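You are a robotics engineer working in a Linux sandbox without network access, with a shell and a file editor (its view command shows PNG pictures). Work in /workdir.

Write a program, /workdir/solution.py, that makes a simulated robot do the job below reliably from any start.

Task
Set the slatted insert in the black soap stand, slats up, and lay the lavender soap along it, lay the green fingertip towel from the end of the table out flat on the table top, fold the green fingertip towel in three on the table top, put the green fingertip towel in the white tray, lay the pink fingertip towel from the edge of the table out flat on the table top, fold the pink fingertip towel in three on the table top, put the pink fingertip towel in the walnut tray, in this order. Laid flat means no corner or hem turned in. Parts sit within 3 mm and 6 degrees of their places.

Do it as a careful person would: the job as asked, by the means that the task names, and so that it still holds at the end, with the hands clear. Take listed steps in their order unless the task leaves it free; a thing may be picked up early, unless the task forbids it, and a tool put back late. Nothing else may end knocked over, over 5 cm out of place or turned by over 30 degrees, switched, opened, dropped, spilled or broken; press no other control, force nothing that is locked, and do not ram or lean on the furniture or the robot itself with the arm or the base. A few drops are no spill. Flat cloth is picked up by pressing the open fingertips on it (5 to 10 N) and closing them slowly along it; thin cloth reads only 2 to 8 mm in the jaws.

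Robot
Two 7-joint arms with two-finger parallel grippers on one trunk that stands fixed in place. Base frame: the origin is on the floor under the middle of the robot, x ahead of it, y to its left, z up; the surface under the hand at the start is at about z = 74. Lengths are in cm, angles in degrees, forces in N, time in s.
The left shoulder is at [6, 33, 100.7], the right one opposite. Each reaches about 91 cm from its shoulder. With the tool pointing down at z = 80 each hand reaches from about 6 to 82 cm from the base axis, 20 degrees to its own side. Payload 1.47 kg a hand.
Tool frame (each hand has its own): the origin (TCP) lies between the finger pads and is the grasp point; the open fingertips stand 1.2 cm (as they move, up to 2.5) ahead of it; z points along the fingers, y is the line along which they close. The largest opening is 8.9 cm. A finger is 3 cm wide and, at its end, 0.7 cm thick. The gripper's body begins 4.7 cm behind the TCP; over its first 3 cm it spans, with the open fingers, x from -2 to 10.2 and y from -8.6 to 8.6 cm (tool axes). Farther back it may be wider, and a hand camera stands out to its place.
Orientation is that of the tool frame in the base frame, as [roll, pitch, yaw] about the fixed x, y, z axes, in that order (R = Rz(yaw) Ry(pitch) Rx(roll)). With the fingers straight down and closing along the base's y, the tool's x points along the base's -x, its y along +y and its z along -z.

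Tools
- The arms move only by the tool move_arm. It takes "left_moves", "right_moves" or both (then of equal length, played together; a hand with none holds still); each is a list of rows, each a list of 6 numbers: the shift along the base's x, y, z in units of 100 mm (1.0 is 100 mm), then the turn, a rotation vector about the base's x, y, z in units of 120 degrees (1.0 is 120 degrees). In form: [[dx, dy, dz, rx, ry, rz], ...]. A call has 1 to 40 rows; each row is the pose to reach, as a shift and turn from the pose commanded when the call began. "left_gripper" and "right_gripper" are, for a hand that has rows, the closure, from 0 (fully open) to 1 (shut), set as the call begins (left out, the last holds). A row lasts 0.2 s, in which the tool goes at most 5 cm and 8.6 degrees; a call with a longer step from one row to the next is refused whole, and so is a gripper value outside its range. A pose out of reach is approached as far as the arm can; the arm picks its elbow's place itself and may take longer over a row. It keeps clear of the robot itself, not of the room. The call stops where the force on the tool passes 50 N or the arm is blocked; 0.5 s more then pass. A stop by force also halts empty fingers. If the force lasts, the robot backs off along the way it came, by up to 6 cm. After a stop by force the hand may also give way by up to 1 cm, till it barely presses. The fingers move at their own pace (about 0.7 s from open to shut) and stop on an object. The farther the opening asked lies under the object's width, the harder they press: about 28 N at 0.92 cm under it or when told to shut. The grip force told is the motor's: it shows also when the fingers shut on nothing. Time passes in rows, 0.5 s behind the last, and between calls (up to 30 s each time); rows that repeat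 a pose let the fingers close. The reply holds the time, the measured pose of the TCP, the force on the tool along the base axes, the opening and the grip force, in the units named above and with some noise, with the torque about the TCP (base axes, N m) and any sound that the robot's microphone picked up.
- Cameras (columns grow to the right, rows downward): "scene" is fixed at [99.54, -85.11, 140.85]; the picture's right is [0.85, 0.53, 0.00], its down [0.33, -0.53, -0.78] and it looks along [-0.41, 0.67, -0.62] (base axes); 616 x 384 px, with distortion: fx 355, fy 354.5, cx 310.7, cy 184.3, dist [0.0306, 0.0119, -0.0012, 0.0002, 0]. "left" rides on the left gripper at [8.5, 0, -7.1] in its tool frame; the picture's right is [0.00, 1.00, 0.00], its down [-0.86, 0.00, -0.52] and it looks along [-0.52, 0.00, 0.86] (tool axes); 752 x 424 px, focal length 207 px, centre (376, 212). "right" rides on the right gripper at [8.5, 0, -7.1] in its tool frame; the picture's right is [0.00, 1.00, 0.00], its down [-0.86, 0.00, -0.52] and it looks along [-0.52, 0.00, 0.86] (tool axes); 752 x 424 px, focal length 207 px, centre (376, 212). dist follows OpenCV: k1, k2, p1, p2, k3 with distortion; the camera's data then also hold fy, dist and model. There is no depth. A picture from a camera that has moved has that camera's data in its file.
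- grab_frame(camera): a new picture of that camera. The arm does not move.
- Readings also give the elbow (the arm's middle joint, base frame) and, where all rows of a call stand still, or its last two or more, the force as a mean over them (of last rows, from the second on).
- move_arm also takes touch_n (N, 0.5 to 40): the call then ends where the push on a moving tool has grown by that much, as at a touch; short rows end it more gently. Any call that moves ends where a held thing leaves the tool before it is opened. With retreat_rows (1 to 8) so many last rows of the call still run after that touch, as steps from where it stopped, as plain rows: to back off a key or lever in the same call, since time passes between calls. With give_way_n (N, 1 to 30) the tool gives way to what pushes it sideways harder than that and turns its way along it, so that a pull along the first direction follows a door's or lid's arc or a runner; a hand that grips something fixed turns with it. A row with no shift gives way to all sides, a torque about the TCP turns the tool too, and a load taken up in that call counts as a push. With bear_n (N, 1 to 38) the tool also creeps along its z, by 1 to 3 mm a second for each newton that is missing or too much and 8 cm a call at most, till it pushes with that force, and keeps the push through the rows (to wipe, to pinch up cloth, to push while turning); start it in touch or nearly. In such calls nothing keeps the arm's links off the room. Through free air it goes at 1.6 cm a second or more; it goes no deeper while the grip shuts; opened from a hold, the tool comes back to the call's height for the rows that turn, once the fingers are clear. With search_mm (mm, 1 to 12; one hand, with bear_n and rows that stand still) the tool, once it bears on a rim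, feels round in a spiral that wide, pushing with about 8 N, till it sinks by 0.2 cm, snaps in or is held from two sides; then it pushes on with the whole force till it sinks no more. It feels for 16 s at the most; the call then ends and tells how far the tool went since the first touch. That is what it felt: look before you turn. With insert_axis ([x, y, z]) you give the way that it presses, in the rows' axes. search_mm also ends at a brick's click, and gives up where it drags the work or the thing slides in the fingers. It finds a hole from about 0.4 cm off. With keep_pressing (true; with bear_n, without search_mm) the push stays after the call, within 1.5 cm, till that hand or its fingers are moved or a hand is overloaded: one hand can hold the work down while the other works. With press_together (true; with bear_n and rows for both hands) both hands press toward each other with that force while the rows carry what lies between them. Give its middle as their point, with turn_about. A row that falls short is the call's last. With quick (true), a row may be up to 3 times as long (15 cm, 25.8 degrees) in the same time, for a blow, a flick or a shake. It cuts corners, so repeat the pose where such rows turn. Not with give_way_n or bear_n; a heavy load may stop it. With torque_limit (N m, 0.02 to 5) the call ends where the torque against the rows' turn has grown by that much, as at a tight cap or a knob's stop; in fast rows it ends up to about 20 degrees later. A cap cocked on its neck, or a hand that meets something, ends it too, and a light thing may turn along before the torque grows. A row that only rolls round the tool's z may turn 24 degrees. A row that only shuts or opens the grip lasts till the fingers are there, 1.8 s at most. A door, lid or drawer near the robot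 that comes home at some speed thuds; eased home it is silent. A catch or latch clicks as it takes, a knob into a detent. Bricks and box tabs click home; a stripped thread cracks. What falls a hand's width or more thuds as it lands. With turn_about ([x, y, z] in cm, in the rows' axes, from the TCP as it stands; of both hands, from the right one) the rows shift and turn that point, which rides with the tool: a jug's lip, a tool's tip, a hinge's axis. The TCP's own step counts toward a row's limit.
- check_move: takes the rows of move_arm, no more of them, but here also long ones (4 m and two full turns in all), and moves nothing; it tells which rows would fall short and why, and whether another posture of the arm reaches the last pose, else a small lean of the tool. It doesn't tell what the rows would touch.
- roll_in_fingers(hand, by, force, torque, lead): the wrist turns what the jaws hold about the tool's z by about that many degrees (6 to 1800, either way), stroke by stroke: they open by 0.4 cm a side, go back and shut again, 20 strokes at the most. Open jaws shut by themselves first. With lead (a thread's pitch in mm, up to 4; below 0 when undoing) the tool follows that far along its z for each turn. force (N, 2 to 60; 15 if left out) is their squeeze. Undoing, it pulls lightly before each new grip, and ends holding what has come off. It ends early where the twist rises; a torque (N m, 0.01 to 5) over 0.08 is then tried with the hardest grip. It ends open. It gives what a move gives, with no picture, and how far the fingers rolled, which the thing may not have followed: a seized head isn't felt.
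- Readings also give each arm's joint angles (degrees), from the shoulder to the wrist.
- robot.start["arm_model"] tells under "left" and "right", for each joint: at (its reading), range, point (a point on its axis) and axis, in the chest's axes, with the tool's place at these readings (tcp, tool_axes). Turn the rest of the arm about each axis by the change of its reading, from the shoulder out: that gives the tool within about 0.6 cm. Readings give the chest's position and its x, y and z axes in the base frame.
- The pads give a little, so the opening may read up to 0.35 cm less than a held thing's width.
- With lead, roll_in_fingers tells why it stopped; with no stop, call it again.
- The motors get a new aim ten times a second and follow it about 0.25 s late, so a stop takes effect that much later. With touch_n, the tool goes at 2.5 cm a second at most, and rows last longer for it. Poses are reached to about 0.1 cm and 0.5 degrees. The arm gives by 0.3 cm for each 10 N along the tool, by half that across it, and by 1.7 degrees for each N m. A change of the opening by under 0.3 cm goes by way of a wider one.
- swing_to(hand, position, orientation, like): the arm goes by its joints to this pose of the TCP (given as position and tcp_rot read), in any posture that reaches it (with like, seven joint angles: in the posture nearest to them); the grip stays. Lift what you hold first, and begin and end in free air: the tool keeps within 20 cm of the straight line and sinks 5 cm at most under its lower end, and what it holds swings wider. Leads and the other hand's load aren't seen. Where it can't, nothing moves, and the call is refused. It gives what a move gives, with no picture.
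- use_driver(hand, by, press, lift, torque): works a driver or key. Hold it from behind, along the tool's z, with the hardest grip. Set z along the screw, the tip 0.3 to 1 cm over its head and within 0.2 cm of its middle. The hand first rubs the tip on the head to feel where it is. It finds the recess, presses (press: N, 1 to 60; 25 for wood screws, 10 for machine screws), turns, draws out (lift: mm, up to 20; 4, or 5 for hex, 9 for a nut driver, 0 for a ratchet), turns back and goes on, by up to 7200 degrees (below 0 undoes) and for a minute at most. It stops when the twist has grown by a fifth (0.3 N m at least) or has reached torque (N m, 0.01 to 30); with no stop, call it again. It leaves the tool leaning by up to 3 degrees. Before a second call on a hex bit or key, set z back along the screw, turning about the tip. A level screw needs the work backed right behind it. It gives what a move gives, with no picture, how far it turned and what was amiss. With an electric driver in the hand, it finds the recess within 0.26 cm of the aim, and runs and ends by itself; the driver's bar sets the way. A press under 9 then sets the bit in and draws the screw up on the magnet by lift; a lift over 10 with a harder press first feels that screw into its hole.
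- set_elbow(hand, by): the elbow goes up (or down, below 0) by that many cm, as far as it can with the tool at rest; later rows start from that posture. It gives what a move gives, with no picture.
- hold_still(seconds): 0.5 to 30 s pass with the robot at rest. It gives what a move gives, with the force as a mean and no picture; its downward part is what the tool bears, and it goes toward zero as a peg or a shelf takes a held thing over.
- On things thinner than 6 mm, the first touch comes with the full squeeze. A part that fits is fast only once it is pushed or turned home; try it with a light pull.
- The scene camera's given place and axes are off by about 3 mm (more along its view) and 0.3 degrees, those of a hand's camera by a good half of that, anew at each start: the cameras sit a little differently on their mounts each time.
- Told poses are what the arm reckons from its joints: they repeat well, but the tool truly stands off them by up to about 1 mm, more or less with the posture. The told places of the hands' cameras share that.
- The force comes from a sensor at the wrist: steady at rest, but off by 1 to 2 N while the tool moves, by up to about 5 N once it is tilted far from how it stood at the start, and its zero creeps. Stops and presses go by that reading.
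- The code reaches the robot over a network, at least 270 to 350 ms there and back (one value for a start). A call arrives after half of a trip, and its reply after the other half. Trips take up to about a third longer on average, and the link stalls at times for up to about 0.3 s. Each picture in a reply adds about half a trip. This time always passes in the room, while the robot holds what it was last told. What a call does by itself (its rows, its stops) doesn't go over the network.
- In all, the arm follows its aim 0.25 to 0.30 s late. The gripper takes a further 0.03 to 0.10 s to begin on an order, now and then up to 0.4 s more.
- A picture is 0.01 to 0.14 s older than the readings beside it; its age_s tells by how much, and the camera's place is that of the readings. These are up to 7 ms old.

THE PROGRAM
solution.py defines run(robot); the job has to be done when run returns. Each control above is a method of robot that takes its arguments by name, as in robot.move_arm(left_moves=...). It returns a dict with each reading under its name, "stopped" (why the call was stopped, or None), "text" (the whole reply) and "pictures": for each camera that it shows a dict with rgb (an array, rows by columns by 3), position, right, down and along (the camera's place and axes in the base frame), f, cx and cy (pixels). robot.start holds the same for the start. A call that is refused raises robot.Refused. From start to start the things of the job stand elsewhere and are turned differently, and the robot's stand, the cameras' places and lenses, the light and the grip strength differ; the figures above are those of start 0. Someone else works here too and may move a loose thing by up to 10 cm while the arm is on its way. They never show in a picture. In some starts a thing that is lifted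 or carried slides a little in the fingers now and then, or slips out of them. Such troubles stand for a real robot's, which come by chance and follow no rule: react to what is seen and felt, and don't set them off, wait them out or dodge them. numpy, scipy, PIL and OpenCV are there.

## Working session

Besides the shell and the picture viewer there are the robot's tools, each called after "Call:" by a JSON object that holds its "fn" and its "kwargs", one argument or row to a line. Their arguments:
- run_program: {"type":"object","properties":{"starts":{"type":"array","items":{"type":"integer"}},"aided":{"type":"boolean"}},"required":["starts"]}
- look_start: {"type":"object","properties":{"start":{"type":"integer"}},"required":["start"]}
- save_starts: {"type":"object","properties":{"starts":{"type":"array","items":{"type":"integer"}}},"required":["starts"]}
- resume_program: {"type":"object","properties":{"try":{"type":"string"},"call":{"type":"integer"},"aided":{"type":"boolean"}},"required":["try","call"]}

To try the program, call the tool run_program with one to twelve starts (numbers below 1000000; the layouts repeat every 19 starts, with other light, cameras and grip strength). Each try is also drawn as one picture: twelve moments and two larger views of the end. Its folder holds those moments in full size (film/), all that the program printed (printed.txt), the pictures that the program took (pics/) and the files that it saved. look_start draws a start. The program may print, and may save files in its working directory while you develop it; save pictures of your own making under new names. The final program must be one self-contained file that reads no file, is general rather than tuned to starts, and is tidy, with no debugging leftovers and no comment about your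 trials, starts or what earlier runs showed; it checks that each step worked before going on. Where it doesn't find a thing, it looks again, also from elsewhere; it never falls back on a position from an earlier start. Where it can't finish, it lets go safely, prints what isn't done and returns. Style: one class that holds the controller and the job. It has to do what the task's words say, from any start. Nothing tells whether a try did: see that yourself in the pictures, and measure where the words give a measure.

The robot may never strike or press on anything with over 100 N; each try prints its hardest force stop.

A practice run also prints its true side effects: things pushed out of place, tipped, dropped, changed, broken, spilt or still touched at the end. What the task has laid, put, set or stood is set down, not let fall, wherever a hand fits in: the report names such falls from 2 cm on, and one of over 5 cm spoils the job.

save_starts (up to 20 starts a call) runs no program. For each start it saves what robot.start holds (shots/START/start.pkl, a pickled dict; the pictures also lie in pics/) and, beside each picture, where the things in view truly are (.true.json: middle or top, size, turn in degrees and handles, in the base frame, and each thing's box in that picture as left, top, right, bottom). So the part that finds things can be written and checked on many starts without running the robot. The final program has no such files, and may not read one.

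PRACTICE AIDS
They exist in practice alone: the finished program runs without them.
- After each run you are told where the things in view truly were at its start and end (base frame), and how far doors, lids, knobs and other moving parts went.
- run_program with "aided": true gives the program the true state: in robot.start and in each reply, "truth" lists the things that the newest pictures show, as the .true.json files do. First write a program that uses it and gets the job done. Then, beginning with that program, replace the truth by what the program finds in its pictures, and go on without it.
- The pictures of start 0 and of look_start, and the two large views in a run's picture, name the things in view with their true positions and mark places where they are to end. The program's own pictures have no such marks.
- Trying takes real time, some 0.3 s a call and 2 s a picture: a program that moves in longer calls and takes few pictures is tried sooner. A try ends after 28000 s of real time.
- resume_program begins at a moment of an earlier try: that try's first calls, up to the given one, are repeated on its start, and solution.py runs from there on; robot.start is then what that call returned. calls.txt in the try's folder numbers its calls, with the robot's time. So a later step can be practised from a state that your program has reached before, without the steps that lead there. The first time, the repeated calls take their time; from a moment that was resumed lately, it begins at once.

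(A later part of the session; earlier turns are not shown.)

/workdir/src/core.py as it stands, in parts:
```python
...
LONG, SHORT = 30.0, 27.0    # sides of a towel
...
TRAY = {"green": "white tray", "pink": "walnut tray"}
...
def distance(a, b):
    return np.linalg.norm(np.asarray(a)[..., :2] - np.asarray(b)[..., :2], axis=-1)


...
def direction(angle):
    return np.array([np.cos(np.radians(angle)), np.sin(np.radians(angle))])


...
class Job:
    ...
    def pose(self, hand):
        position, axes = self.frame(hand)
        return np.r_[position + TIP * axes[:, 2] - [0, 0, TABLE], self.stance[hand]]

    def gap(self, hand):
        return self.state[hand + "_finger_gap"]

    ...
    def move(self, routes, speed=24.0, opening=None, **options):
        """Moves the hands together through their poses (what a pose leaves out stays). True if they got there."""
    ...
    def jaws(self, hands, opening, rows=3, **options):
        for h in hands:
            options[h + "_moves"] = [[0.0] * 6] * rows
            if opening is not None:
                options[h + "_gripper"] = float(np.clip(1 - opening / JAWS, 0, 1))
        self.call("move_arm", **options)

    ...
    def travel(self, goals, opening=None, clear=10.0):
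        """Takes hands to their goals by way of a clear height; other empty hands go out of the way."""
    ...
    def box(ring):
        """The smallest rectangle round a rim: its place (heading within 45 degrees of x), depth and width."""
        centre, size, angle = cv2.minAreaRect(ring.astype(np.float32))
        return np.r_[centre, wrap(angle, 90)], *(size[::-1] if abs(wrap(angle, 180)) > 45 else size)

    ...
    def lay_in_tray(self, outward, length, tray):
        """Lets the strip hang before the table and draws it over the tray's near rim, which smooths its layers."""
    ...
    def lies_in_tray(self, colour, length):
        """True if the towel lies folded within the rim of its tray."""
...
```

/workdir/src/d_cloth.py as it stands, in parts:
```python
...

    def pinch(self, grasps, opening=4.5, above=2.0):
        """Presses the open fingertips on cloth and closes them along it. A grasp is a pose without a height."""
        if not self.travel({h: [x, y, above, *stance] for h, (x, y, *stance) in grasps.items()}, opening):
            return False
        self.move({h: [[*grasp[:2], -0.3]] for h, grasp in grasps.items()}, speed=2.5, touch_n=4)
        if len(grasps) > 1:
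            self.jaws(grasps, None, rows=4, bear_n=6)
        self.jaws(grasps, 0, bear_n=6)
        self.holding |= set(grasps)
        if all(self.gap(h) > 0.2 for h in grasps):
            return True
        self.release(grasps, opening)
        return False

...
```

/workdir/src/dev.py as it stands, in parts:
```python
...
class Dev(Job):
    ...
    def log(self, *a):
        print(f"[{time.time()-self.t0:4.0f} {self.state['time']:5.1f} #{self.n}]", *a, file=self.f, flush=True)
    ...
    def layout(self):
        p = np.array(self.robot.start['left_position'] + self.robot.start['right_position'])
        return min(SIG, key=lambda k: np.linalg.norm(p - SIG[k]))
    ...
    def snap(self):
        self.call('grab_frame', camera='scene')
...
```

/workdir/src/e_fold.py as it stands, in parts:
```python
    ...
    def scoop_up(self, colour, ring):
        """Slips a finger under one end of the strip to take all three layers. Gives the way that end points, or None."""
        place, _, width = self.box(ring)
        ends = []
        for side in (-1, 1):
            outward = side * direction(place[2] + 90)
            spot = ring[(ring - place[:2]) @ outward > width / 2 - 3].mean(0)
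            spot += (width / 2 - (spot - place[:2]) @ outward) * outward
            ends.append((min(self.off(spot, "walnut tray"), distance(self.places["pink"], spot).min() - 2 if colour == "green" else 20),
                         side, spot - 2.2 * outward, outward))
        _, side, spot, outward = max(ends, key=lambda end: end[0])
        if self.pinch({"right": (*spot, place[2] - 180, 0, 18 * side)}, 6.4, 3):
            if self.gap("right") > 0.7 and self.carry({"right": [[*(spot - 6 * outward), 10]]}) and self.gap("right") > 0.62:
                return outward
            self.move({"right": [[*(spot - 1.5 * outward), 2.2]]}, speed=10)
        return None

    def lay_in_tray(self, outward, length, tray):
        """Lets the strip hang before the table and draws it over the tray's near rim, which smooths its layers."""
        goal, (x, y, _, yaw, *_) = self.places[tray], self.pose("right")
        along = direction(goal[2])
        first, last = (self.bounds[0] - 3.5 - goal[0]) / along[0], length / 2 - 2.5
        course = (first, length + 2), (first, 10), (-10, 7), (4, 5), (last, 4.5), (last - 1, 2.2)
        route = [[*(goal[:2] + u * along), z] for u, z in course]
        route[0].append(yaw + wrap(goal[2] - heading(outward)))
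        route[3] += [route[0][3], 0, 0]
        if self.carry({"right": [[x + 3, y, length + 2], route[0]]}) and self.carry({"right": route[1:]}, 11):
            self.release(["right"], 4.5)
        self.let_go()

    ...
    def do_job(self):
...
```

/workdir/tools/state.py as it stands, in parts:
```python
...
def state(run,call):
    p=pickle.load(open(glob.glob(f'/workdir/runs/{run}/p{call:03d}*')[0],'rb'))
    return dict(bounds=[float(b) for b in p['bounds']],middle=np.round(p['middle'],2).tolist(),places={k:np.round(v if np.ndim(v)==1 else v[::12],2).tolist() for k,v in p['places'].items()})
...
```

```bash
cd /workdir && cat src/dev.py exp/e13.py exp/scoop.py exp/e14.py exp/d71.py tools/build.py tools/mk.sh tools/last.sh exp/carry.py
```

```text
import time, pickle, sys
np.set_printoptions(precision=2, suppress=True, linewidth=200, legacy='1.25')
SIG = {SIGS}
class Dev(Job):
    def __init__(self, robot):
        self.t0 = time.time(); self.f = open('log.txt', 'w'); self.n = 0; self.truth = robot.start.get('truth'); self.seen = {}
        super().__init__(robot)
        self.note_truth(robot.start)
    def note_truth(self, r):
        if r.get('truth'):
            self.truth = r['truth']
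            for t in r['truth']: self.seen[t['name']] = t
    def log(self, *a):
        print(f"[{time.time()-self.t0:4.0f} {self.state['time']:5.1f} #{self.n}]", *a, file=self.f, flush=True)
    def call(self, name, **args):
        r = super().call(name, **args); self.n += 1; self.note_truth(r)
        who = []; fr = sys._getframe(1)
        while fr and len(who) < 3:
            if fr.f_code.co_name not in ('call', 'move', 'jaws', 'picture', 'release', '<genexpr>', '<listcomp>', '<dictcomp>'): who.append(fr.f_code.co_name)
            fr = fr.f_back
        if name == 'move_arm':
            s = ' '.join(f"{h[0].upper()}{np.round(self.pose(h)[:3],1).tolist()} F{r[h+'_contact_force']} g{self.gap(h)}" for h in HANDS if h + '_moves' in args)
            extra = ' | '.join(l for l in r['text'].split('\n') if not l.startswith(('time', 'left_', 'right_', 'chest', 'left joints', 'right joints')))
            extra = extra.replace('the force on the tool changed by as much as was asked', 'TOUCH').split('; the commanded pose')[0]
            self.log('mv', '<'.join(who[:2]), len(args.get('left_moves') or args.get('right_moves')), s, extra[:260], *(['ELBOW', round(r['left_elbow'][1] - self.bounds[2], 1), r['left_joint angles'][1:3]] if self.bounds and r['left_elbow'][1] > self.bounds[2] + 12 else []))
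        elif name == 'grab_frame':
            p = dict(r['pictures'][args['camera']]); p['truth'] = r.get('truth'); p['who'] = who; p['state'] = {k: v for k, v in self.state.items() if k not in ('pictures', 'text', 'truth')}
            p['gap'] = self.state.get(args['camera'] + '_finger_gap'); p['middle'] = self.middle; p['bounds'] = self.bounds; p['places'] = dict(self.places); p["tag"] = getattr(self, "tag", ""); p["colour"] = getattr(self, "colour", "green")
            rgb = p.pop('rgb'); p['png'] = cv2.imencode('.png', rgb)[1]
            pickle.dump(p, open(f'p{self.n:03d}_{args["camera"]}.pkl', 'wb'))
            self.log('pic', args['camera'], '<'.join(who), [(t['own_corners'], t['lies_open']) for t in (r.get('truth') or []) if 'towel' in t['name'] and self.middle is not None and distance(t['centre'], self.middle) < 22])
        else: self.log(name, r['text'][:60].replace('\n', ' | '), r.get('stopped'))
        return r
    def layout(self):
        p = np.array(self.robot.start['left_position'] + self.robot.start['right_position'])
        return min(SIG, key=lambda k: np.linalg.norm(p - SIG[k]))
    def begin(self):
        self.take_posture()
        self.look_around('stand', 'insert', 'soap', 'walnut tray', 'white tray', 'green', 'pink')
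        self.find_free_area('pink'); self.log('bounds', self.bounds, 'middle', self.middle)

    def snap(self):
        self.call('grab_frame', camera='scene')
    def rejoin(self, data):
        self.bounds, self.middle = data['bounds'], np.array(data['middle'])
        self.places = {k: np.array(v) for k, v in data['places'].items()}
        for h in HANDS:
            yaw = heading(-self.frame(h)[1][:, 0]); self.stance[h] = np.array([SIDE[h] * 200 + wrap(yaw - SIDE[h] * 200), 13 * (h == 'right'), 0])

class X(Dev):
    def vary(self):
        self.k = getattr(self, 'k', self.layout()) + 1
        self.far, self.deep = ((36, 2.0), (44, 1.2))[self.k % 2]
def run(robot):
    J = X(robot); J.do_job(); print(round(J.state['time']))

class X(Dev):
    def vary(self):
        self.k = getattr(self, 'k', self.layout()) + 1
        self.far, self.deep = ((36, 2.0), (44, 1.2))[self.k % 2]
    def trial(self, ring, side, case, colour):
        c, g, r, f, s, stages = case
        place, D, W = self.box(ring); a = place[2]
        out = side * direction(a + 90); spot = ring[(ring - place[:2]) @ out > W / 2 - 3].mean(0)
        end = spot + (W / 2 - (spot - place[:2]) @ out) * out
        spot = end + (c - g / 2 * np.cos(np.radians(r))) * out
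        self.travel({'right': [*spot, 3.2, -180 + a, 0, r * side]}, g)
        self.move({'right': [[*spot, -0.3]]}, speed=2.5, touch_n=4)
        if s:
            spot = spot - s * out
            self.move({'right': [[*spot, self.pose('right')[2]]]}, speed=2.5, bear_n=f)
        for o in stages: self.jaws(['right'], o, bear_n=f)
        self.holding.add('right'); g0 = self.gap('right')
        L = LONG if W > 28.8 else SHORT; hang = self.middle + [-4, 0]
        self.move({'right': [[*(spot - 6 * out), 10, -180 + a, 0, 0], [*hang, L + 2]]}, speed=16); self.tag = 'lift'; self.call('grab_frame', camera='right')
        g1 = self.gap('right')
        self.move({'right': [[*(hang + [-6, -12]), L + 2, -180 - 70 * side], [*(hang + [4, 8]), L + 4, -180], [*(hang + [-6, -12]), L + 2, -180 - 70 * side], [*hang, L + 2, -180]]}, speed=24)
        self.jaws(['right'], None, rows=10); self.snap()
        cs = [t['own_corners'] for t in self.truth if 'towel' in t['name'] and distance(t['centre'], hang) < 8]
        z = sorted(round(p[2] - 74 - self.pose('right')[2], 1) for p in cs[0])[2:] if cs else None
        self.log('TRIAL', case, side, g0, g1, self.gap('right'), z)
        res = f"{g0} {g1} {self.gap('right')} {z}"
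        o = side * np.array([0, 1.0]); mid = np.array([self.bounds[0] + 10, self.middle[1]]); h = L - 3
        self.move({'right': [[*(mid + (u - L / 2) * o), z] for u, z in ((-6, h + 4), (-5, h), (2, h - 3), (h - 6, 6), (h + 0.5, 3.5), (h - 0.5, 2.2))]}, speed=12)
        self.release(['right'], 4.5)
        return self.survey(colour, height=1.6), res
    def trials(self, ring, cases, colour='green'):
        for n, case in enumerate(cases):
            side = -1 if self.off(ring, 'walnut tray').min() > 4.5 + 2 * (n % 2) else 1
            ring, res = self.trial(ring, side, case, colour); print(case, side, res)
            if not self.is_strip(ring, LONG if self.box(ring)[2] > 28.8 else SHORT): break
DATA = {'bounds': [27.0, -83.5, 52.5], 'middle': [44.5, 10.99], 'places': {'stand': [66.87, 6.49, -90.14], 'insert': [67.16, 6.57, -90.31], 'soap': [66.92, 6.27, -90.68], 'walnut tray': [47.75, -16.25, -5.0], 'white tray': [51.92, -36.39, -8.56], 'green': [[28.14, 3.39], [28.3, 0.42], [28.83, -2.38], [31.8, -2.51], [34.78, -2.31], [37.74, -2.34], [40.71, -2.4], [43.7, -2.3], [46.7, -2.31], [49.69, -2.41], [52.68, -2.44], [55.67, -2.51], [57.5, -1.01], [57.6, 1.97], [57.83, 4.96], [58.1, 7.94], [58.15, 10.93], [58.2, 13.93], [58.3, 16.92], [58.3, 19.92], [58.33, 22.91], [56.45, 24.19], [53.45, 24.29], [50.45, 24.29], [47.45, 24.29], [44.46, 24.39], [41.46, 24.39], [38.46, 24.39], [35.46, 24.39], [32.47, 24.39], [29.48, 24.29], [28.68, 21.9], [28.66, 18.93], [28.6, 15.93], [28.5, 12.95], [28.4, 9.95], [28.2, 6.97], [28.1, 3.99]], 'pink': [[27.38, 31.98], [30.21, 31.2], [33.19, 30.98], [35.9, 29.74], [38.5, 30.5], [40.85, 30.44], [43.58, 29.56], [46.14, 31.02], [47.58, 33.63], [48.82, 36.35], [47.83, 38.92], [46.52, 41.57], [46.04, 44.43], [45.57, 47.35], [43.49, 48.99], [40.9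, 48.8], [38.84, 49.14], [36.33, 47.55], [33.42, 47.33], [31.7, 44.92], [30.9, 42.07], [31.17, 39.1], [29.41, 36.97], [27.3, 35.36], [27.3, 32.36]]}}

class X(Dev):
    def vary(self):
        self.k = getattr(self, 'k', self.layout()) + 1
        self.far, self.deep = ((36, 2.0), (44, 1.2))[self.k % 2]
    def trial(self, ring, side, case, colour):
        c, g, r, f, s, stages = case
        place, D, W = self.box(ring); a = place[2]
        out = side * direction(a + 90); spot = ring[(ring - place[:2]) @ out > W / 2 - 3].mean(0)
        end = spot + (W / 2 - (spot - place[:2]) @ out) * out
        spot = end + (c - g / 2 * np.cos(np.radians(r))) * out
        self.travel({'right': [*spot, 3.2, -180 + a, 0, r * side]}, g)
        self.move({'right': [[*spot, -0.3]]}, speed=2.5, touch_n=4)
        if s:
            spot = spot - s * out
            self.move({'right': [[*spot, self.pose('right')[2]]]}, speed=2.5, bear_n=f)
        for o in stages: self.jaws(['right'], o, bear_n=f)
        self.holding.add('right'); g0 = self.gap('right')
        L = LONG if W > 28.8 else SHORT; hang = self.middle + [-4, 0]
        self.move({'right': [[*(spot - 6 * out), 10, -180 + a, 0, 0], [*hang, L + 2]]}, speed=16); self.tag = 'lift'; self.call('grab_frame', camera='right')
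        g1 = self.gap('right')
        self.move({'right': [[*(hang + [-6, -12]), L + 2, -180 - 70 * side], [*(hang + [4, 8]), L + 4, -180], [*(hang + [-6, -12]), L + 2, -180 - 70 * side], [*hang, L + 2, -180]]}, speed=24)
        self.jaws(['right'], None, rows=10); self.snap()
        cs = [t['own_corners'] for t in self.truth if 'towel' in t['name'] and distance(t['centre'], hang) < 8]
        z = sorted(round(p[2] - 74 - self.pose('right')[2], 1) for p in cs[0])[2:] if cs else None
        self.log('TRIAL', case, side, g0, g1, self.gap('right'), z)
        res = f"{g0} {g1} {self.gap('right')} {z}"
        o = side * np.array([0, 1.0]); mid = np.array([self.bounds[0] + 10, self.middle[1]]); h = L - 3
        self.move({'right': [[*(mid + (u - L / 2) * o), z] for u, z in ((-6, h + 4), (-5, h), (2, h - 3), (h - 6, 6), (h + 0.5, 3.5), (h - 0.5, 2.2))]}, speed=12)
        self.release(['right'], 4.5)
        return self.survey(colour, height=1.6), res
    def trials(self, ring, cases, colour='green'):
        for n, case in enumerate(cases):
            side = -1 if self.off(ring, 'walnut tray').min() > 4.5 + 2 * (n % 2) else 1
            ring, res = self.trial(ring, side, case, colour); print(case, side, res)
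            if not self.is_strip(ring, LONG if self.box(ring)[2] > 28.8 else SHORT): break
W=(0.7,8.8,12,8,0,(0,)); W2=(0.7,8.8,16,8,0,(6,3.5,0)); F=(1.5,6.2,16,6,0,(0,)); B=(1.2,7,22,6,2.0,(0,)); C=(1.0,7,13,12,0,(0,))
def run(robot):
    J = X(robot); J.rejoin(DATA)
    J.trials(J.survey('green', height=1.6), [W2,W,C,B,F], 'green')
DATA = {'bounds': [27.0, -83.5, 52.5], 'middle': [44.5, 10.99], 'places': {'stand': [66.87, 6.49, -90.14], 'insert': [67.16, 6.57, -90.31], 'soap': [66.92, 6.27, -90.68], 'walnut tray': [47.75, -16.25, -5.0], 'white tray': [51.92, -36.39, -8.56], 'green': [[28.14, 3.39], [28.3, 0.42], [28.83, -2.38], [31.8, -2.51], [34.78, -2.31], [37.74, -2.34], [40.71, -2.4], [43.7, -2.3], [46.7, -2.31], [49.69, -2.41], [52.68, -2.44], [55.67, -2.51], [57.5, -1.01], [57.6, 1.97], [57.83, 4.96], [58.1, 7.94], [58.15, 10.93], [58.2, 13.93], [58.3, 16.92], [58.3, 19.92], [58.33, 22.91], [56.45, 24.19], [53.45, 24.29], [50.45, 24.29], [47.45, 24.29], [44.46, 24.39], [41.46, 24.39], [38.46, 24.39], [35.46, 24.39], [32.47, 24.39], [29.48, 24.29], [28.68, 21.9], [28.66, 18.93], [28.6, 15.93], [28.5, 12.95], [28.4, 9.95], [28.2, 6.97], [28.1, 3.99]], 'pink': [[27.38, 31.98], [30.21, 31.2], [33.19, 30.98], [35.9, 29.74], [38.5, 30.5], [40.85, 30.44], [43.58, 29.56], [46.14, 31.02], [47.58, 33.63], [48.82, 36.35], [47.83, 38.92], [46.52, 41.57], [46.04, 44.43], [45.57, 47.35], [43.49, 48.99], [40.9, 48.8], [38.84, 49.14], [36.33, 47.55], [33.42, 47.33], [31.7, 44.92], [30.9, 42.07], [31.17, 39.1], [29.41, 36.97], [27.3, 35.36], [27.3, 32.36]]}}
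import sys,pickle,glob
sig={s:(lambda d:d['left_position']+d['right_position'])(pickle.load(open(f'/workdir/shots/{s}/start.pkl','rb'))) for s in range(19)}
core=''.join(open(f).read() for f in sorted(glob.glob('/workdir/src/[a-f]_*.py')))
open('/workdir/src/core.py','w').write(core)
if sys.argv[1]=='final':
    text=''.join(l for l in core.splitlines(True) if '# DEV' not in l)
else:
    text=core.split('\ndef run(robot)')[0]+open('/workdir/src/dev.py').read().replace('{SIGS}',repr(sig))+open(sys.argv[1]).read()
open('/workdir/solution.py','w').write(text)
compile(text,'solution.py','exec')
#!/bin/bash
# usage: mk.sh datafile colour 'python statement'
cd /workdir; cat exp/$1.py exp/carry.py > exp/e12.py; printf 'def run(robot):\n    J = X(robot); J.rejoin(DATA)\n    ring = J.survey("%s", height=1.6); %s\n' "$2" "$3" >> exp/e12.py; python3 tools/build.py exp/e12.py
#!/bin/bash
cd /workdir; d=$(ls -d runs/* | tail -1); python3 tools/v4.py $d; cut -c1-150 $d/log.txt | grep -v " pic " | sed -n ${1:-4,6}p

class X(Dev):
    def grip_all(self, spot, yaw, opening, bear=6, above=4):
        self.travel({'right': [*spot, above, yaw, 0]}, opening)
        self.move({'right': [[*spot, -0.3]]}, speed=2.5, touch_n=4)
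        self.jaws(['right'], 0, bear_n=bear); self.holding.add('right')
    def mid(self, ring, yaw, opening, name='white tray', colour='green'):
        place, D, W = self.box(ring); self.log('box', place, D, W); a = place[2]; tray = self.places[name]; t = tray[2]
        self.grip_all(place[:2], yaw + a, opening); self.snap()
        self.move({'right': [[*place[:2], 8]]}, speed=10); self.snap()
        self.move({'right': [[*place[:2], 18]]}, speed=10); self.snap()
        self.move({'right': [[*tray[:2], 18, yaw + 90 * (1 if yaw < -200 else -1) + t]]}, speed=16); self.snap()
        self.move({'right': [[*tray[:2], 9]]}, speed=7); self.snap()
        self.move({'right': [[*tray[:2], 1.5]]}, speed=7); self.snap()
        self.release(['right'], opening)
        self.survey(colour, tray)
    def end(self, ring, inset, opening, roll=0, bear=6, name='white tray', colour='green', lift_roll=0):
        place, D, W = self.box(ring); self.log('box', place, D, W); a = place[2]; tray = self.places[name]; t = tray[2]
        L = LONG if W > 28.8 else SHORT
        along = direction(a + 90); spot = place[:2] - (W / 2 - inset) * along
        self.travel({'right': [*spot, 3, -180 + a, 0, roll]}, opening)
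        self.move({'right': [[*spot, -0.3]]}, speed=2.5, touch_n=4)
        self.jaws(['right'], 0, bear_n=bear); self.holding.add('right'); self.snap()
        self.move({'right': [[*(spot + 6 * along), 15, -180 + a, 0, 0], [*(spot + [3, 8]), L + 2]]}, speed=14); self.snap()
        at = lambda u, z: [*(tray[:2] + u * direction(t)), z]
        u0 = (self.bounds[0] - 5 - tray[0]) / direction(t)[0]
        self.move({'right': [[*at(u0, L + 2), -90 + t]]}, speed=16); self.snap()
        self.move({'right': [at(u0, 9), at(-10, 7)]}, speed=12); self.snap()
        self.move({'right': [at(4, 5)]}, speed=10); self.snap()
        self.move({'right': [at(L / 2 - 2.5, 4.5), at(L / 2 - 3.5, 2.2)]}, speed=8); self.snap()
        self.release(['right'], 4.5)
        self.survey(colour, tray)
    def scoops(self, ring, cases, colour='green'):
        for inset, opening, roll, bear in cases:
            place, D, W = self.box(ring); a = place[2]; L = LONG if W > 28.8 else SHORT
            along = direction(a + 90); spot = place[:2] - (W / 2 - inset) * along
            self.travel({'right': [*spot, 3, -180 + a, 0, roll]}, opening)
            self.move({'right': [[*spot, -0.3]]}, speed=2.5, touch_n=4)
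            self.jaws(['right'], 0, bear_n=bear); self.holding.add('right'); g = self.gap('right')
            self.move({'right': [[*(spot + 6 * along), 10, -180 + a, 0, 0]]}, speed=14); self.call('grab_frame', camera='right')
            c = [t['own_corners'] for t in self.truth if 'towel' in t['name'] and distance(t['centre'], place) < 14]
            print(inset, opening, roll, bear, 'gap', g, self.gap('right'), sorted(round(p[2] - 74, 1) for p in c[0])[2:], flush=True)
            self.move({'right': [[*(spot + 1.6 * along), 2.2]]}, speed=10)
            self.release(['right'], 4.5)
            ring = self.survey(colour, height=1.6)
    def carry(self, routes, speed=16):
        ok = True
        for k in range(len(routes['right'])):
            ok = ok and super().carry({'right': routes['right'][k:k + 1]}, speed)
            self.snap(); self.log('corners', [t['own_corners'] for t in self.truth if 'towel' in t['name'] and distance(t['centre'], self.pose('right')) < 20][:1])
        return ok
```

```bash
cd /workdir && python3 - <<'E'
import re
p='src/e_fold.py'; s=open(p).read()
s=s.replace("side, spot - 2.2 * outward, outward))","side, spot - 3.6 * outward, outward))")
s=s.replace("""self.pinch({"right": (*spot, place[2] - 180, 0, 18 * side)}, 6.4, 3)""","""self.pinch({"right": (*spot, place[2] - 180, 0, 13 * side)}, 8.8, 3.2, 8)""")
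s=s.replace("length / 2 - 2.5\n","length / 2 - 3.0\n")
open(p,'w').write(s)
p='src/d_cloth.py'; s=open(p).read()
s=s.replace("def pinch(self, grasps, opening=4.5, above=2.0):","def pinch(self, grasps, opening=4.5, above=2.0, press=6):")
s=s.replace("self.jaws(grasps, None, rows=4, bear_n=6)","self.jaws(grasps, None, rows=4, bear_n=press)").replace("self.jaws(grasps, 0, bear_n=6)","self.jaws(grasps, 0, bear_n=press)")
open(p,'w').write(s)
E
cat tools/v4.py; cat exp/d71p.py | cut -c1-300; ls runs | tail -12; cat > exp/carry.py <<'E'

class X(Dev):
    def vary(self):
        self.far, self.deep = 36, 2.0
    def carry(self, routes, speed=16):
        ok = super().carry(routes, speed); self.snap()
        return ok
E
tools/mk.sh d71 green 'print(J.put_in_tray("green", 27))'
```

```text
# usage: v4.py rundir...  -> all pictures of the runs (scene crops and ortho views)
import sys,glob; sys.path.insert(0,'/workdir/tools')
from ortho import *; from montage import montage
ims=[]; S=320
for d in sys.argv[1:]:
    for f in sorted(glob.glob(d+'/p*.pkl')):
        p=loadp(f)
        if 'scene' in f:
            pt=np.array(p['state']['right_position'])-[0,0,10]; r=pt-p['position']; z=r@p['along']
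            u,v=p['cx']+p['f']*(r@p['right'])/z,p['cy']+p['f']*(r@p['down'])/z; w=int(p['f']*50/z)
            im=cv2.resize(cv2.getRectSubPix(p['rgb'][...,::-1].copy(),(w,w),(float(u),float(v))),(S,S),interpolation=cv2.INTER_CUBIC)
        else:
            c=(p['position'][0]-5,p['position'][1]); im=ortho(p,c,22,44/S)
            for t in p.get('truth') or []:
                if 'towel' in t['name'] and np.linalg.norm(np.array(t['centre'][:2])-c)<16:
                    mark(im,c,t['own_corners'],22,44/S); cv2.putText(im,str(t['lies_open'])+' top '+str(t['top_z']),(3,S-5),0,.5,(255,255,255),1)
        cv2.putText(im,d[-11:]+' '+f.split('/')[-1][1:4],(3,14),0,.5,(255,255,255),1); ims.append(im)
montage(ims,6,'/workdir/view/a.png')
DATA = {'bounds': [27.0, -83.5, 52.5], 'middle': [44.5, 13.48], 'places': {'stand': [66.87, 6.49, -90.14], 'insert': [67.16, 6.57, -90.31], 'soap': [66.92, 6.27, -90.68], 'walnut tray': [47.82, -16.12, -5.0], 'white tray': [51.92, -36.39, -8.56], 'green': [[40.3, -39.36], [43.01, -40.45], [45.92, -4
013_start80
013_start84
013_start87
014_start71
015_start71
016_start71
017_start71
018_start71
019_start71
020_start71
021_start71
022_start71
```

Call:
{"fn": "resume_program", "kwargs": {
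  "try": "013_start71",
  "call": 78,
  "aided": true
}}

```text
start 71: the program ran to its end; ended at 256 s after 21 calls; force stops 0; side effects: none; picture: runs/023_start71/film.png
truly, at the start (base frame, cm): slatted insert middle [67.2, 23.1, 74.8], turned -61.0 degrees; lavender soap middle [71.4, -10.4, 75.1], turned 173.0 degrees; fingertip towel middle [63.7, 40.3, 76.5], its own corners [[68.6, 39.5, 74.3], [63.5, 31.4, 74.3], [56.8, 32.4, 74.3], [71.7, 44.6, 74.3]], 23% lying open; table top top [70.0, -15.5, 74.0], turned -90.0 degrees; tray white top [51.9, -36.3, 74.6], turned -9.0 degrees; fingertip towel middle [40.0, 38.2, 76.0], its own corners [[43.3, 45.8, 74.3], [49.0, 37.9, 74.3], [28.0, 33.2, 74.3], [41.1, 43.4, 76.7]], 34% lying open; tray walnut top [47.8, -16.2, 74.6], turned -5.0 degrees; walnut tray middle [47.8, -16.2, 75.3], turned -5.0 degrees; soap stand middle [67.0, 6.5, 74.9], turned -90.0 degrees; white tray middle [51.9, -36.3, 75.3], turned -9.0 degrees
truly, at the end (base frame, cm): slatted insert middle [67.0, 6.5, 75.8], turned -90.0 degrees; lavender soap middle [67.0, 6.4, 77.8], turned -90.0 degrees; fingertip towel middle [52.8, -36.9, 75.5], its own corners [[66.7, -34.5, 76.5], [63.6, -44.0, 74.9], [37.9, -38.0, 74.9], [40.3, -32.1, 76.5]], 37% lying open; table top top [70.0, -15.5, 74.0], turned -90.0 degrees; tray white top [51.9, -36.3, 74.6], turned -9.0 degrees; fingertip towel middle [40.0, 38.2, 76.0], its own corners [[43.3, 45.8, 74.3], [49.0, 37.9, 74.3], [28.0, 33.2, 74.3], [41.1, 43.4, 76.7]], 34% lying open; tray walnut top [47.8, -16.2, 74.6], turned -5.0 degrees; white tray middle [51.9, -36.3, 75.3], turned -9.0 degrees; walnut tray middle [47.8, -16.2, 75.3], turned -5.0 degrees
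True
```

```bash
cd /workdir && tools/last.sh 1,40p
```

```text
sed: -e expression #1, char 6: extra characters after command
```

View /workdir/view/a.png

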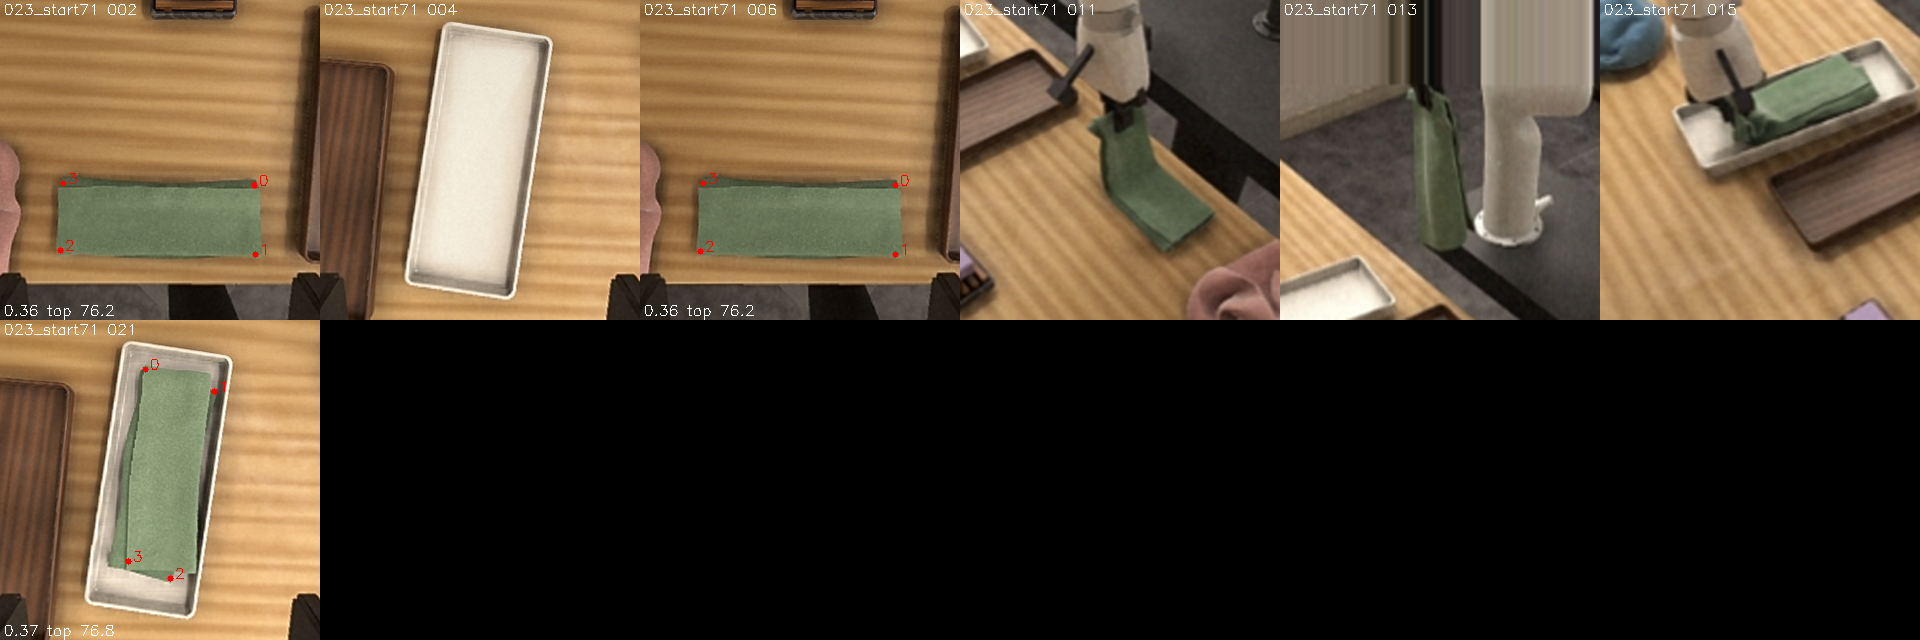

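```bash
cd /workdir && cut -c1-190 runs/023_start71/log.txt | sed -n 6,40p
```

```text
[   7 217.3 #5] mv travel<survey 12 L[42.0, 49.0, 25.0] F[-0.2, 0.6, 0.2] g8.89 R[43.0, 11.1, 28.0] F[-0.1, 0.0, 0.0] g8.89 
[   8 217.3 #6] pic right survey<put_in_tray<run [([[40.6, -2.1, 75.9], [31.1, -2.2, 74.3], [31.6, 24.6, 74.3], [40.9, 24.2, 76.0]], 0.36)]
[   8 217.3 #6] strip? [10.6 27.4] 0.33
[  10 220.6 #7] mv travel<pinch 8 L[42.0, 49.0, 25.0] F[-0.3, 0.7, 0.2] g8.89 R[36.3, 0.7, 3.2] F[0.1, 0.3, 0.3] g8.89 
[  12 223.4 #8] mv pinch<scoop_up 8 R[36.2, 0.9, -0.1] F[-0.3, -0.1, 1.1] g8.89 stopped in row 8 (right hand): TOUCH
[  19 226.1 #9] mv pinch<scoop_up 3 R[36.4, 1.3, 0.7] F[-0.4, 2.9, 9.3] g1.17 
[  24 227.8 #10] mv carry<carry 4 R[36.2, 6.3, 9.5] F[-0.3, -0.1, -0.4] g1.13 
[  26 227.8 #11] pic scene snap<carry<scoop_up [([[39.9, 4.4, 85.5], [31.7, 4.3, 83.7], [31.4, 23.3, 74.3], [40.7, 23.0, 76.0]], 0.25)]
[  43 233.6 #12] mv carry<carry 20 R[23.5, -32.0, 28.9] F[-0.1, 0.3, -0.5] g1.05 
[  45 233.6 #13] pic scene snap<carry<lay_in_tray []
[  69 241.1 #14] mv carry<carry 30 R[61.3, -37.8, 2.3] F[-0.3, 0.5, 1.3] g1.01 
[  71 241.1 #15] pic scene snap<carry<lay_in_tray []
[  75 243.4 #16] mv lay_in_tray<put_in_tray 3 R[61.3, -37.7, 2.3] F[0.0, 0.2, 0.6] g4.52 
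[  78 245.3 #17] mv take_posture<travel 5 R[61.3, -37.8, 18.1] F[0.0, -0.2, 0.1] g4.52 
[  80 248.8 #18] swing_to time: 248.8 | left_position: [41.96, 49.0, 101.47] | left_tcp_ro None
[  82 251.4 #19] swing_to time: 251.4 | left_position: [44.02, 22.1, 104.0] | left_tcp_rot None
[  84 254.7 #20] mv travel<look_at_tray 8 L[42.0, 48.8, 25.0] F[-0.2, 0.4, 0.5] g8.89 R[50.4, -36.4, 28.0] F[-0.6, 0.2, 0.3] g8.89 
[  85 254.7 #21] pic right look_at_tray<lies_in_tray<put_in_tray []
[  85 254.7 #21] in tray? 1.33 0.29 -0.13
[  85 254.7 #21] strip? [27.9 11.9] 0.36
```

```bash
cd /workdir && cat > exp/carry.py <<'E'

class X(Dev):
    def vary(self):
        self.far, self.deep = 36, 2.0
    def carry(self, routes, speed=16):
        ok = super().carry(routes, speed); self.snap()
        return ok
    def go(self, colour, ring, case, side=-1):
        c, g, r, f, s, stages = case
        place, D, W = self.box(ring); a = place[2]; L = LONG if W > 28.8 else SHORT
        out = side * direction(a + 90); spot = ring[(ring - place[:2]) @ out > W / 2 - 3].mean(0)
        end = spot + (W / 2 - (spot - place[:2]) @ out) * out
        spot = end + (c - g / 2 * np.cos(np.radians(r))) * out
        self.travel({'right': [*spot, 3.2, -180 + a, 0, r * side]}, g)
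        self.move({'right': [[*spot, -0.3]]}, speed=2.5, touch_n=4)
        if s:
            spot = spot - s * out
            self.move({'right': [[*spot, self.pose('right')[2]]]}, speed=2.5, bear_n=f)
        for o in stages: self.jaws(['right'], o, bear_n=f)
        self.holding.add('right'); g0 = self.gap('right')
        self.carry({"right": [[*(spot - 6 * out), 10]]})
        self.lay_in_tray(out, L, TRAY[colour]); ok = self.lies_in_tray(colour, L)
        print(case, side, g0, ok, self.neat(colour))
    def neat(self, colour):
        t = self.places[TRAY[colour]]; w = [w for w in self.truth if 'towel' in w['name'] and distance(w['centre'], t) < 10][0]
        c = np.array(w['own_corners'])[:, :2] - t[:2]
        return np.round(np.c_[c @ direction(t[2]), c @ direction(t[2] + 90)], 1).tolist(), w['lies_open']
E
tools/mk.sh d71 green 'J.go("green", ring, (1.2,7,22,6,2.0,(0,)))'
```

```text
(no output)
```

Call:
{"fn": "resume_program", "kwargs": {
  "try": "013_start71",
  "call": 78,
  "aided": true
}}

```text
start 71: the program ran to its end; ended at 249 s after 18 calls; force stops 0; side effects: none; picture: runs/024_start71/film.png
truly, at the start (base frame, cm): slatted insert middle [67.2, 23.1, 74.8], turned -61.0 degrees; lavender soap middle [71.4, -10.4, 75.1], turned 173.0 degrees; fingertip towel middle [63.7, 40.3, 76.5], its own corners [[68.6, 39.5, 74.3], [63.5, 31.4, 74.3], [56.8, 32.4, 74.3], [71.7, 44.6, 74.3]], 23% lying open; table top top [70.0, -15.5, 74.0], turned -90.0 degrees; tray white top [51.9, -36.3, 74.6], turned -9.0 degrees; fingertip towel middle [40.0, 38.2, 76.0], its own corners [[43.3, 45.8, 74.3], [49.0, 37.9, 74.3], [28.0, 33.2, 74.3], [41.1, 43.4, 76.7]], 34% lying open; tray walnut top [47.8, -16.2, 74.6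], turned -5.0 degrees; walnut tray middle [47.8, -16.2, 75.3], turned -5.0 degrees; soap stand middle [67.0, 6.5, 74.9], turned -90.0 degrees; white tray middle [51.9, -36.3, 75.3], turned -9.0 degrees
truly, at the end (base frame, cm): slatted insert middle [67.0, 6.5, 75.8], turned -90.0 degrees; lavender soap middle [67.0, 6.4, 77.8], turned -90.0 degrees; fingertip towel middle [50.2, -35.2, 75.7], its own corners [[64.0, -33.4, 76.1], [53.1, -41.5, 74.9], [36.5, -24.1, 76.2], [40.0, -30.2, 75.8]], 46% lying open; table top top [70.0, -15.5, 74.0], turned -90.0 degrees; tray white top [51.9, -36.3, 74.6], turned -9.0 degrees; fingertip towel middle [40.0, 38.2, 76.0], its own corners [[43.3, 45.8, 74.3], [49.0, 37.9, 74.3], [28.0, 33.2, 74.3], [41.1, 43.4, 76.7]], 34% lying open; tray walnut top [47.8, -16.2, 74.6], turned -5.0 degrees; white tray middle [51.9, -36.3, 75.3], turned -9.0 degrees; walnut tray middle [47.8, -16.2, 75.3], turned -5.0 degrees
(1.2, 7, 22, 6, 2.0, (0,)) -1 1.13 False ([[11.5, 4.8], [1.9, -4.9], [-17.1, 9.9], [-12.7, 4.3]], 0.46)
```

```bash
cd /workdir && tools/mk.sh d71 green 'J.go("green", ring, (0.8,7.4,14,9,0,(0,)))'
```

```text
(no output)
```

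Call:
{"fn": "resume_program", "kwargs": {
  "try": "013_start71",
  "call": 78,
  "aided": true
}}

```text
start 71: the program ran to its end; ended at 248 s after 17 calls; force stops 0; side effects: none; picture: runs/025_start71/film.png
truly, at the start (base frame, cm): slatted insert middle [67.2, 23.1, 74.8], turned -61.0 degrees; lavender soap middle [71.4, -10.4, 75.1], turned 173.0 degrees; fingertip towel middle [63.7, 40.3, 76.5], its own corners [[68.6, 39.5, 74.3], [63.5, 31.4, 74.3], [56.8, 32.4, 74.3], [71.7, 44.6, 74.3]], 23% lying open; table top top [70.0, -15.5, 74.0], turned -90.0 degrees; tray white top [51.9, -36.3, 74.6], turned -9.0 degrees; fingertip towel middle [40.0, 38.2, 76.0], its own corners [[43.3, 45.8, 74.3], [49.0, 37.9, 74.3], [28.0, 33.2, 74.3], [41.1, 43.4, 76.7]], 34% lying open; tray walnut top [47.8, -16.2, 74.6], turned -5.0 degrees; walnut tray middle [47.8, -16.2, 75.3], turned -5.0 degrees; soap stand middle [67.0, 6.5, 74.9], turned -90.0 degrees; white tray middle [51.9, -36.3, 75.3], turned -9.0 degrees
truly, at the end (base frame, cm): slatted insert middle [67.0, 6.5, 75.8], turned -90.0 degrees; lavender soap middle [67.0, 6.4, 77.8], turned -90.0 degrees; fingertip towel middle [53.9, -36.9, 75.5], its own corners [[67.3, -34.1, 76.5], [65.9, -43.8, 74.9], [39.6, -39.6, 74.9], [41.1, -31.6, 77.0]], 36% lying open; table top top [70.0, -15.5, 74.0], turned -90.0 degrees; tray white top [51.9, -36.3, 74.6], turned -9.0 degrees; fingertip towel middle [40.0, 38.2, 76.0], its own corners [[43.3, 45.8, 74.3], [49.0, 37.9, 74.3], [28.0, 33.2, 74.3], [41.1, 43.4, 76.7]], 34% lying open; tray walnut top [47.8, -16.2, 74.6], turned -5.0 degrees; white tray middle [51.9, -36.3, 75.3], turned -9.0 degrees; walnut tray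 middle [47.8, -16.2, 75.3], turned -5.0 degrees
(0.8, 7.4, 14, 9, 0, (0,)) -1 1.13 True ([[14.9, 4.6], [14.9, -5.2], [-11.7, -5.0], [-11.4, 3.1]], 0.36)
```

```bash
cd /workdir && tools/mk.sh d71p pink 'J.go("pink", ring, (0.7,8.8,13,8,0,(0,)), 1)'
```

```text
(no output)
```

Call:
{"fn": "resume_program", "kwargs": {
  "try": "013_start71",
  "call": 142,
  "aided": true
}}

```text
start 71: the program ran to its end; ended at 424 s after 14 calls; force stops 0; side effects: none; picture: runs/026_start71/film.png
truly, at the start (base frame, cm): slatted insert middle [67.2, 23.1, 74.8], turned -61.0 degrees; lavender soap middle [71.4, -10.4, 75.1], turned 173.0 degrees; fingertip towel middle [63.7, 40.3, 76.5], its own corners [[68.6, 39.5, 74.3], [63.5, 31.4, 74.3], [56.8, 32.4, 74.3], [71.7, 44.6, 74.3]], 23% lying open; table top top [70.0, -15.5, 74.0], turned -90.0 degrees; tray white top [51.9, -36.3, 74.6], turned -9.0 degrees; fingertip towel middle [40.0, 38.2, 76.0], its own corners [[43.3, 45.8, 74.3], [49.0, 37.9, 74.3], [28.0, 33.2, 74.3], [41.1, 43.4, 76.7]], 34% lying open; tray walnut top [47.8, -16.2, 74.6], turned -5.0 degrees; walnut tray middle [47.8, -16.2, 75.3], turned -5.0 degrees; soap stand middle [67.0, 6.5, 74.9], turned -90.0 degrees; white tray middle [51.9, -36.3, 75.3], turned -9.0 degrees
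truly, at the end (base frame, cm): slatted insert middle [67.0, 6.5, 75.8], turned -90.0 degrees; lavender soap middle [67.0, 6.4, 77.8], turned -90.0 degrees; fingertip towel middle [53.7, -36.8, 75.8], its own corners [[40.1, -39.4, 75.8], [43.1, -29.9, 74.9], [60.7, -33.8, 74.9], [66.4, -42.2, 77.2]], 34% lying open; table top top [70.0, -15.5, 74.0], turned -90.0 degrees; tray white top [51.9, -36.3, 74.6], turned -9.0 degrees; fingertip towel middle [50.5, -16.4, 75.7], its own corners [[63.3, -21.3, 78.1], [36.3, -18.5, 76.5], [35.1, -13.6, 74.9], [64.3, -12.7, 74.9]], 35% lying open; tray walnut top [47.8, -16.2, 74.6], turned -5.0 degrees; walnut tray middle [47.8, -16.2, 75.3], turned -5.0 degrees; white tray middle [51.9, -36.3, 75.3], turned -9.0 degrees; soap stand middle [67.0, 6.5, 74.9], turned -90.0 degrees
(0.7, 8.8, 13, 8, 0, (0,)) 1 1.36 True ([[15.9, -3.8], [-11.3, -3.4], [-12.9, 1.4], [16.1, 4.8]], 0.35)
```

```bash
cd /workdir && python3 tools/v4.py $(ls -d runs/* | tail -3)
```

```text
(no output)
```

View /workdir/view/a.png

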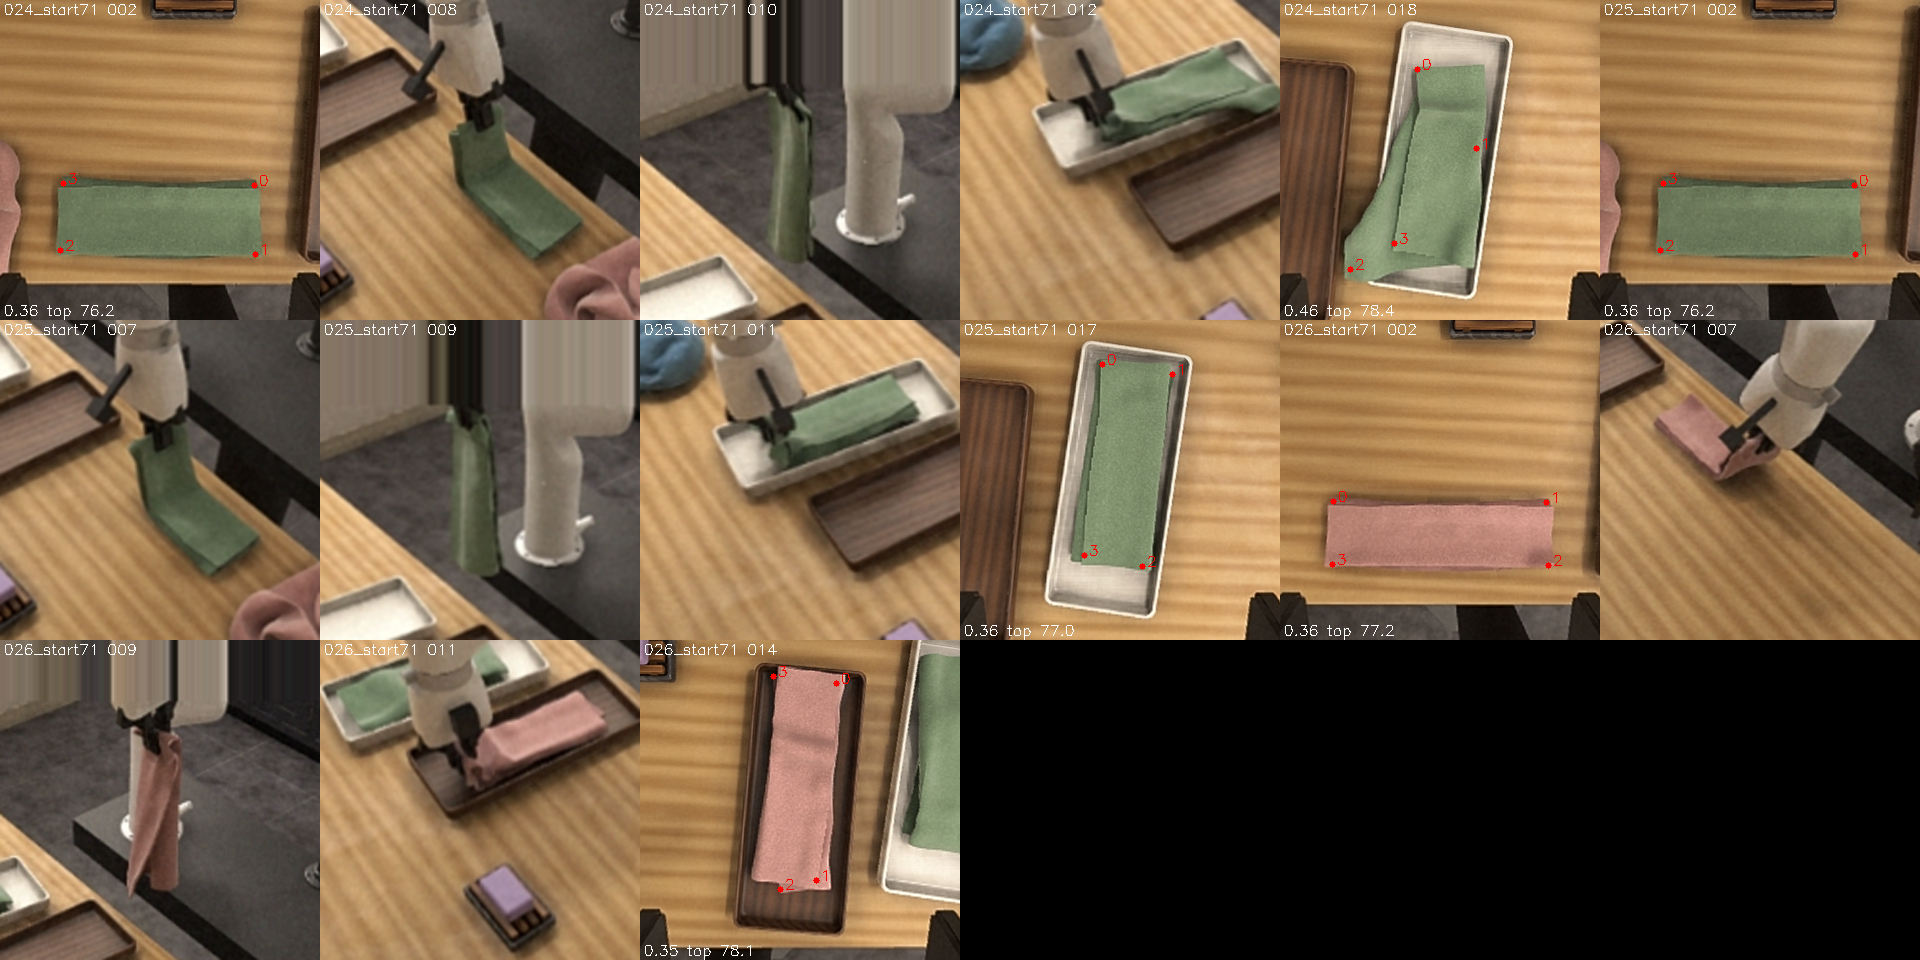

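```bash
cd /workdir && python3 - <<'E'
p='src/e_fold.py'; s=open(p).read()
s=s.replace("side, spot - 3.6 * outward, outward))","side, spot - (0.485 * self.wide - 0.75) * outward, outward))")
s=s.replace("0, 13 * side)}, 8.8, 3.2, 8)","0, 13.5 * side)}, self.wide, 3.2, 9)")
s=s.replace("length / 2 - 3.0\n","length / 2 - 4.6\n")
s=s.replace("""        place, _, width = self.box(ring)
        ends = []""","""        place, _, width = self.box(ring)
        self.vary_scoop()  # DEV
        ends = []""")
open(p,'w').write(s)
E
cat > exp/e13.py <<'E'

class X(Dev):
    def vary(self):
        self.k = getattr(self, 'k', self.layout()) + 1
        self.far, self.deep = ((36, 2.0), (44, 1.2))[self.k % 2]
    def vary_scoop(self):
        self.j = getattr(self, 'j', self.layout()) + 1
        self.wide = (7.6, 8.6)[self.j % 2]
    def lies_in_tray(self, colour, length):
        ok = super().lies_in_tray(colour, length)
        t = self.places[TRAY[colour]]; w = [w for w in self.truth if 'towel' in w['name'] and distance(w['centre'], t) < 12]
        if w:
            c = np.array(w[0]['own_corners'])[:, :2] - t[:2]
            self.log('NEAT', colour, self.wide, length, ok, np.round(np.c_[c @ direction(t[2]), c @ direction(t[2] + 90)], 1).tolist(), w[0]['lies_open'])
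        return ok
def run(robot):
    J = X(robot); J.do_job(); print(round(J.state['time']))
E
python3 tools/build.py exp/e13.py; python3 -c "print([(s,s%19) for s in range(88,115)])"
```

```text
[(88, 12), (89, 13), (90, 14), (91, 15), (92, 16), (93, 17), (94, 18), (95, 0), (96, 1), (97, 2), (98, 3), (99, 4), (100, 5), (101, 6), (102, 7), (103, 8), (104, 9), (105, 10), (106, 11), (107, 12), (108, 13), (109, 14), (110, 15), (111, 16), (112, 17), (113, 18), (114, 0)]
```

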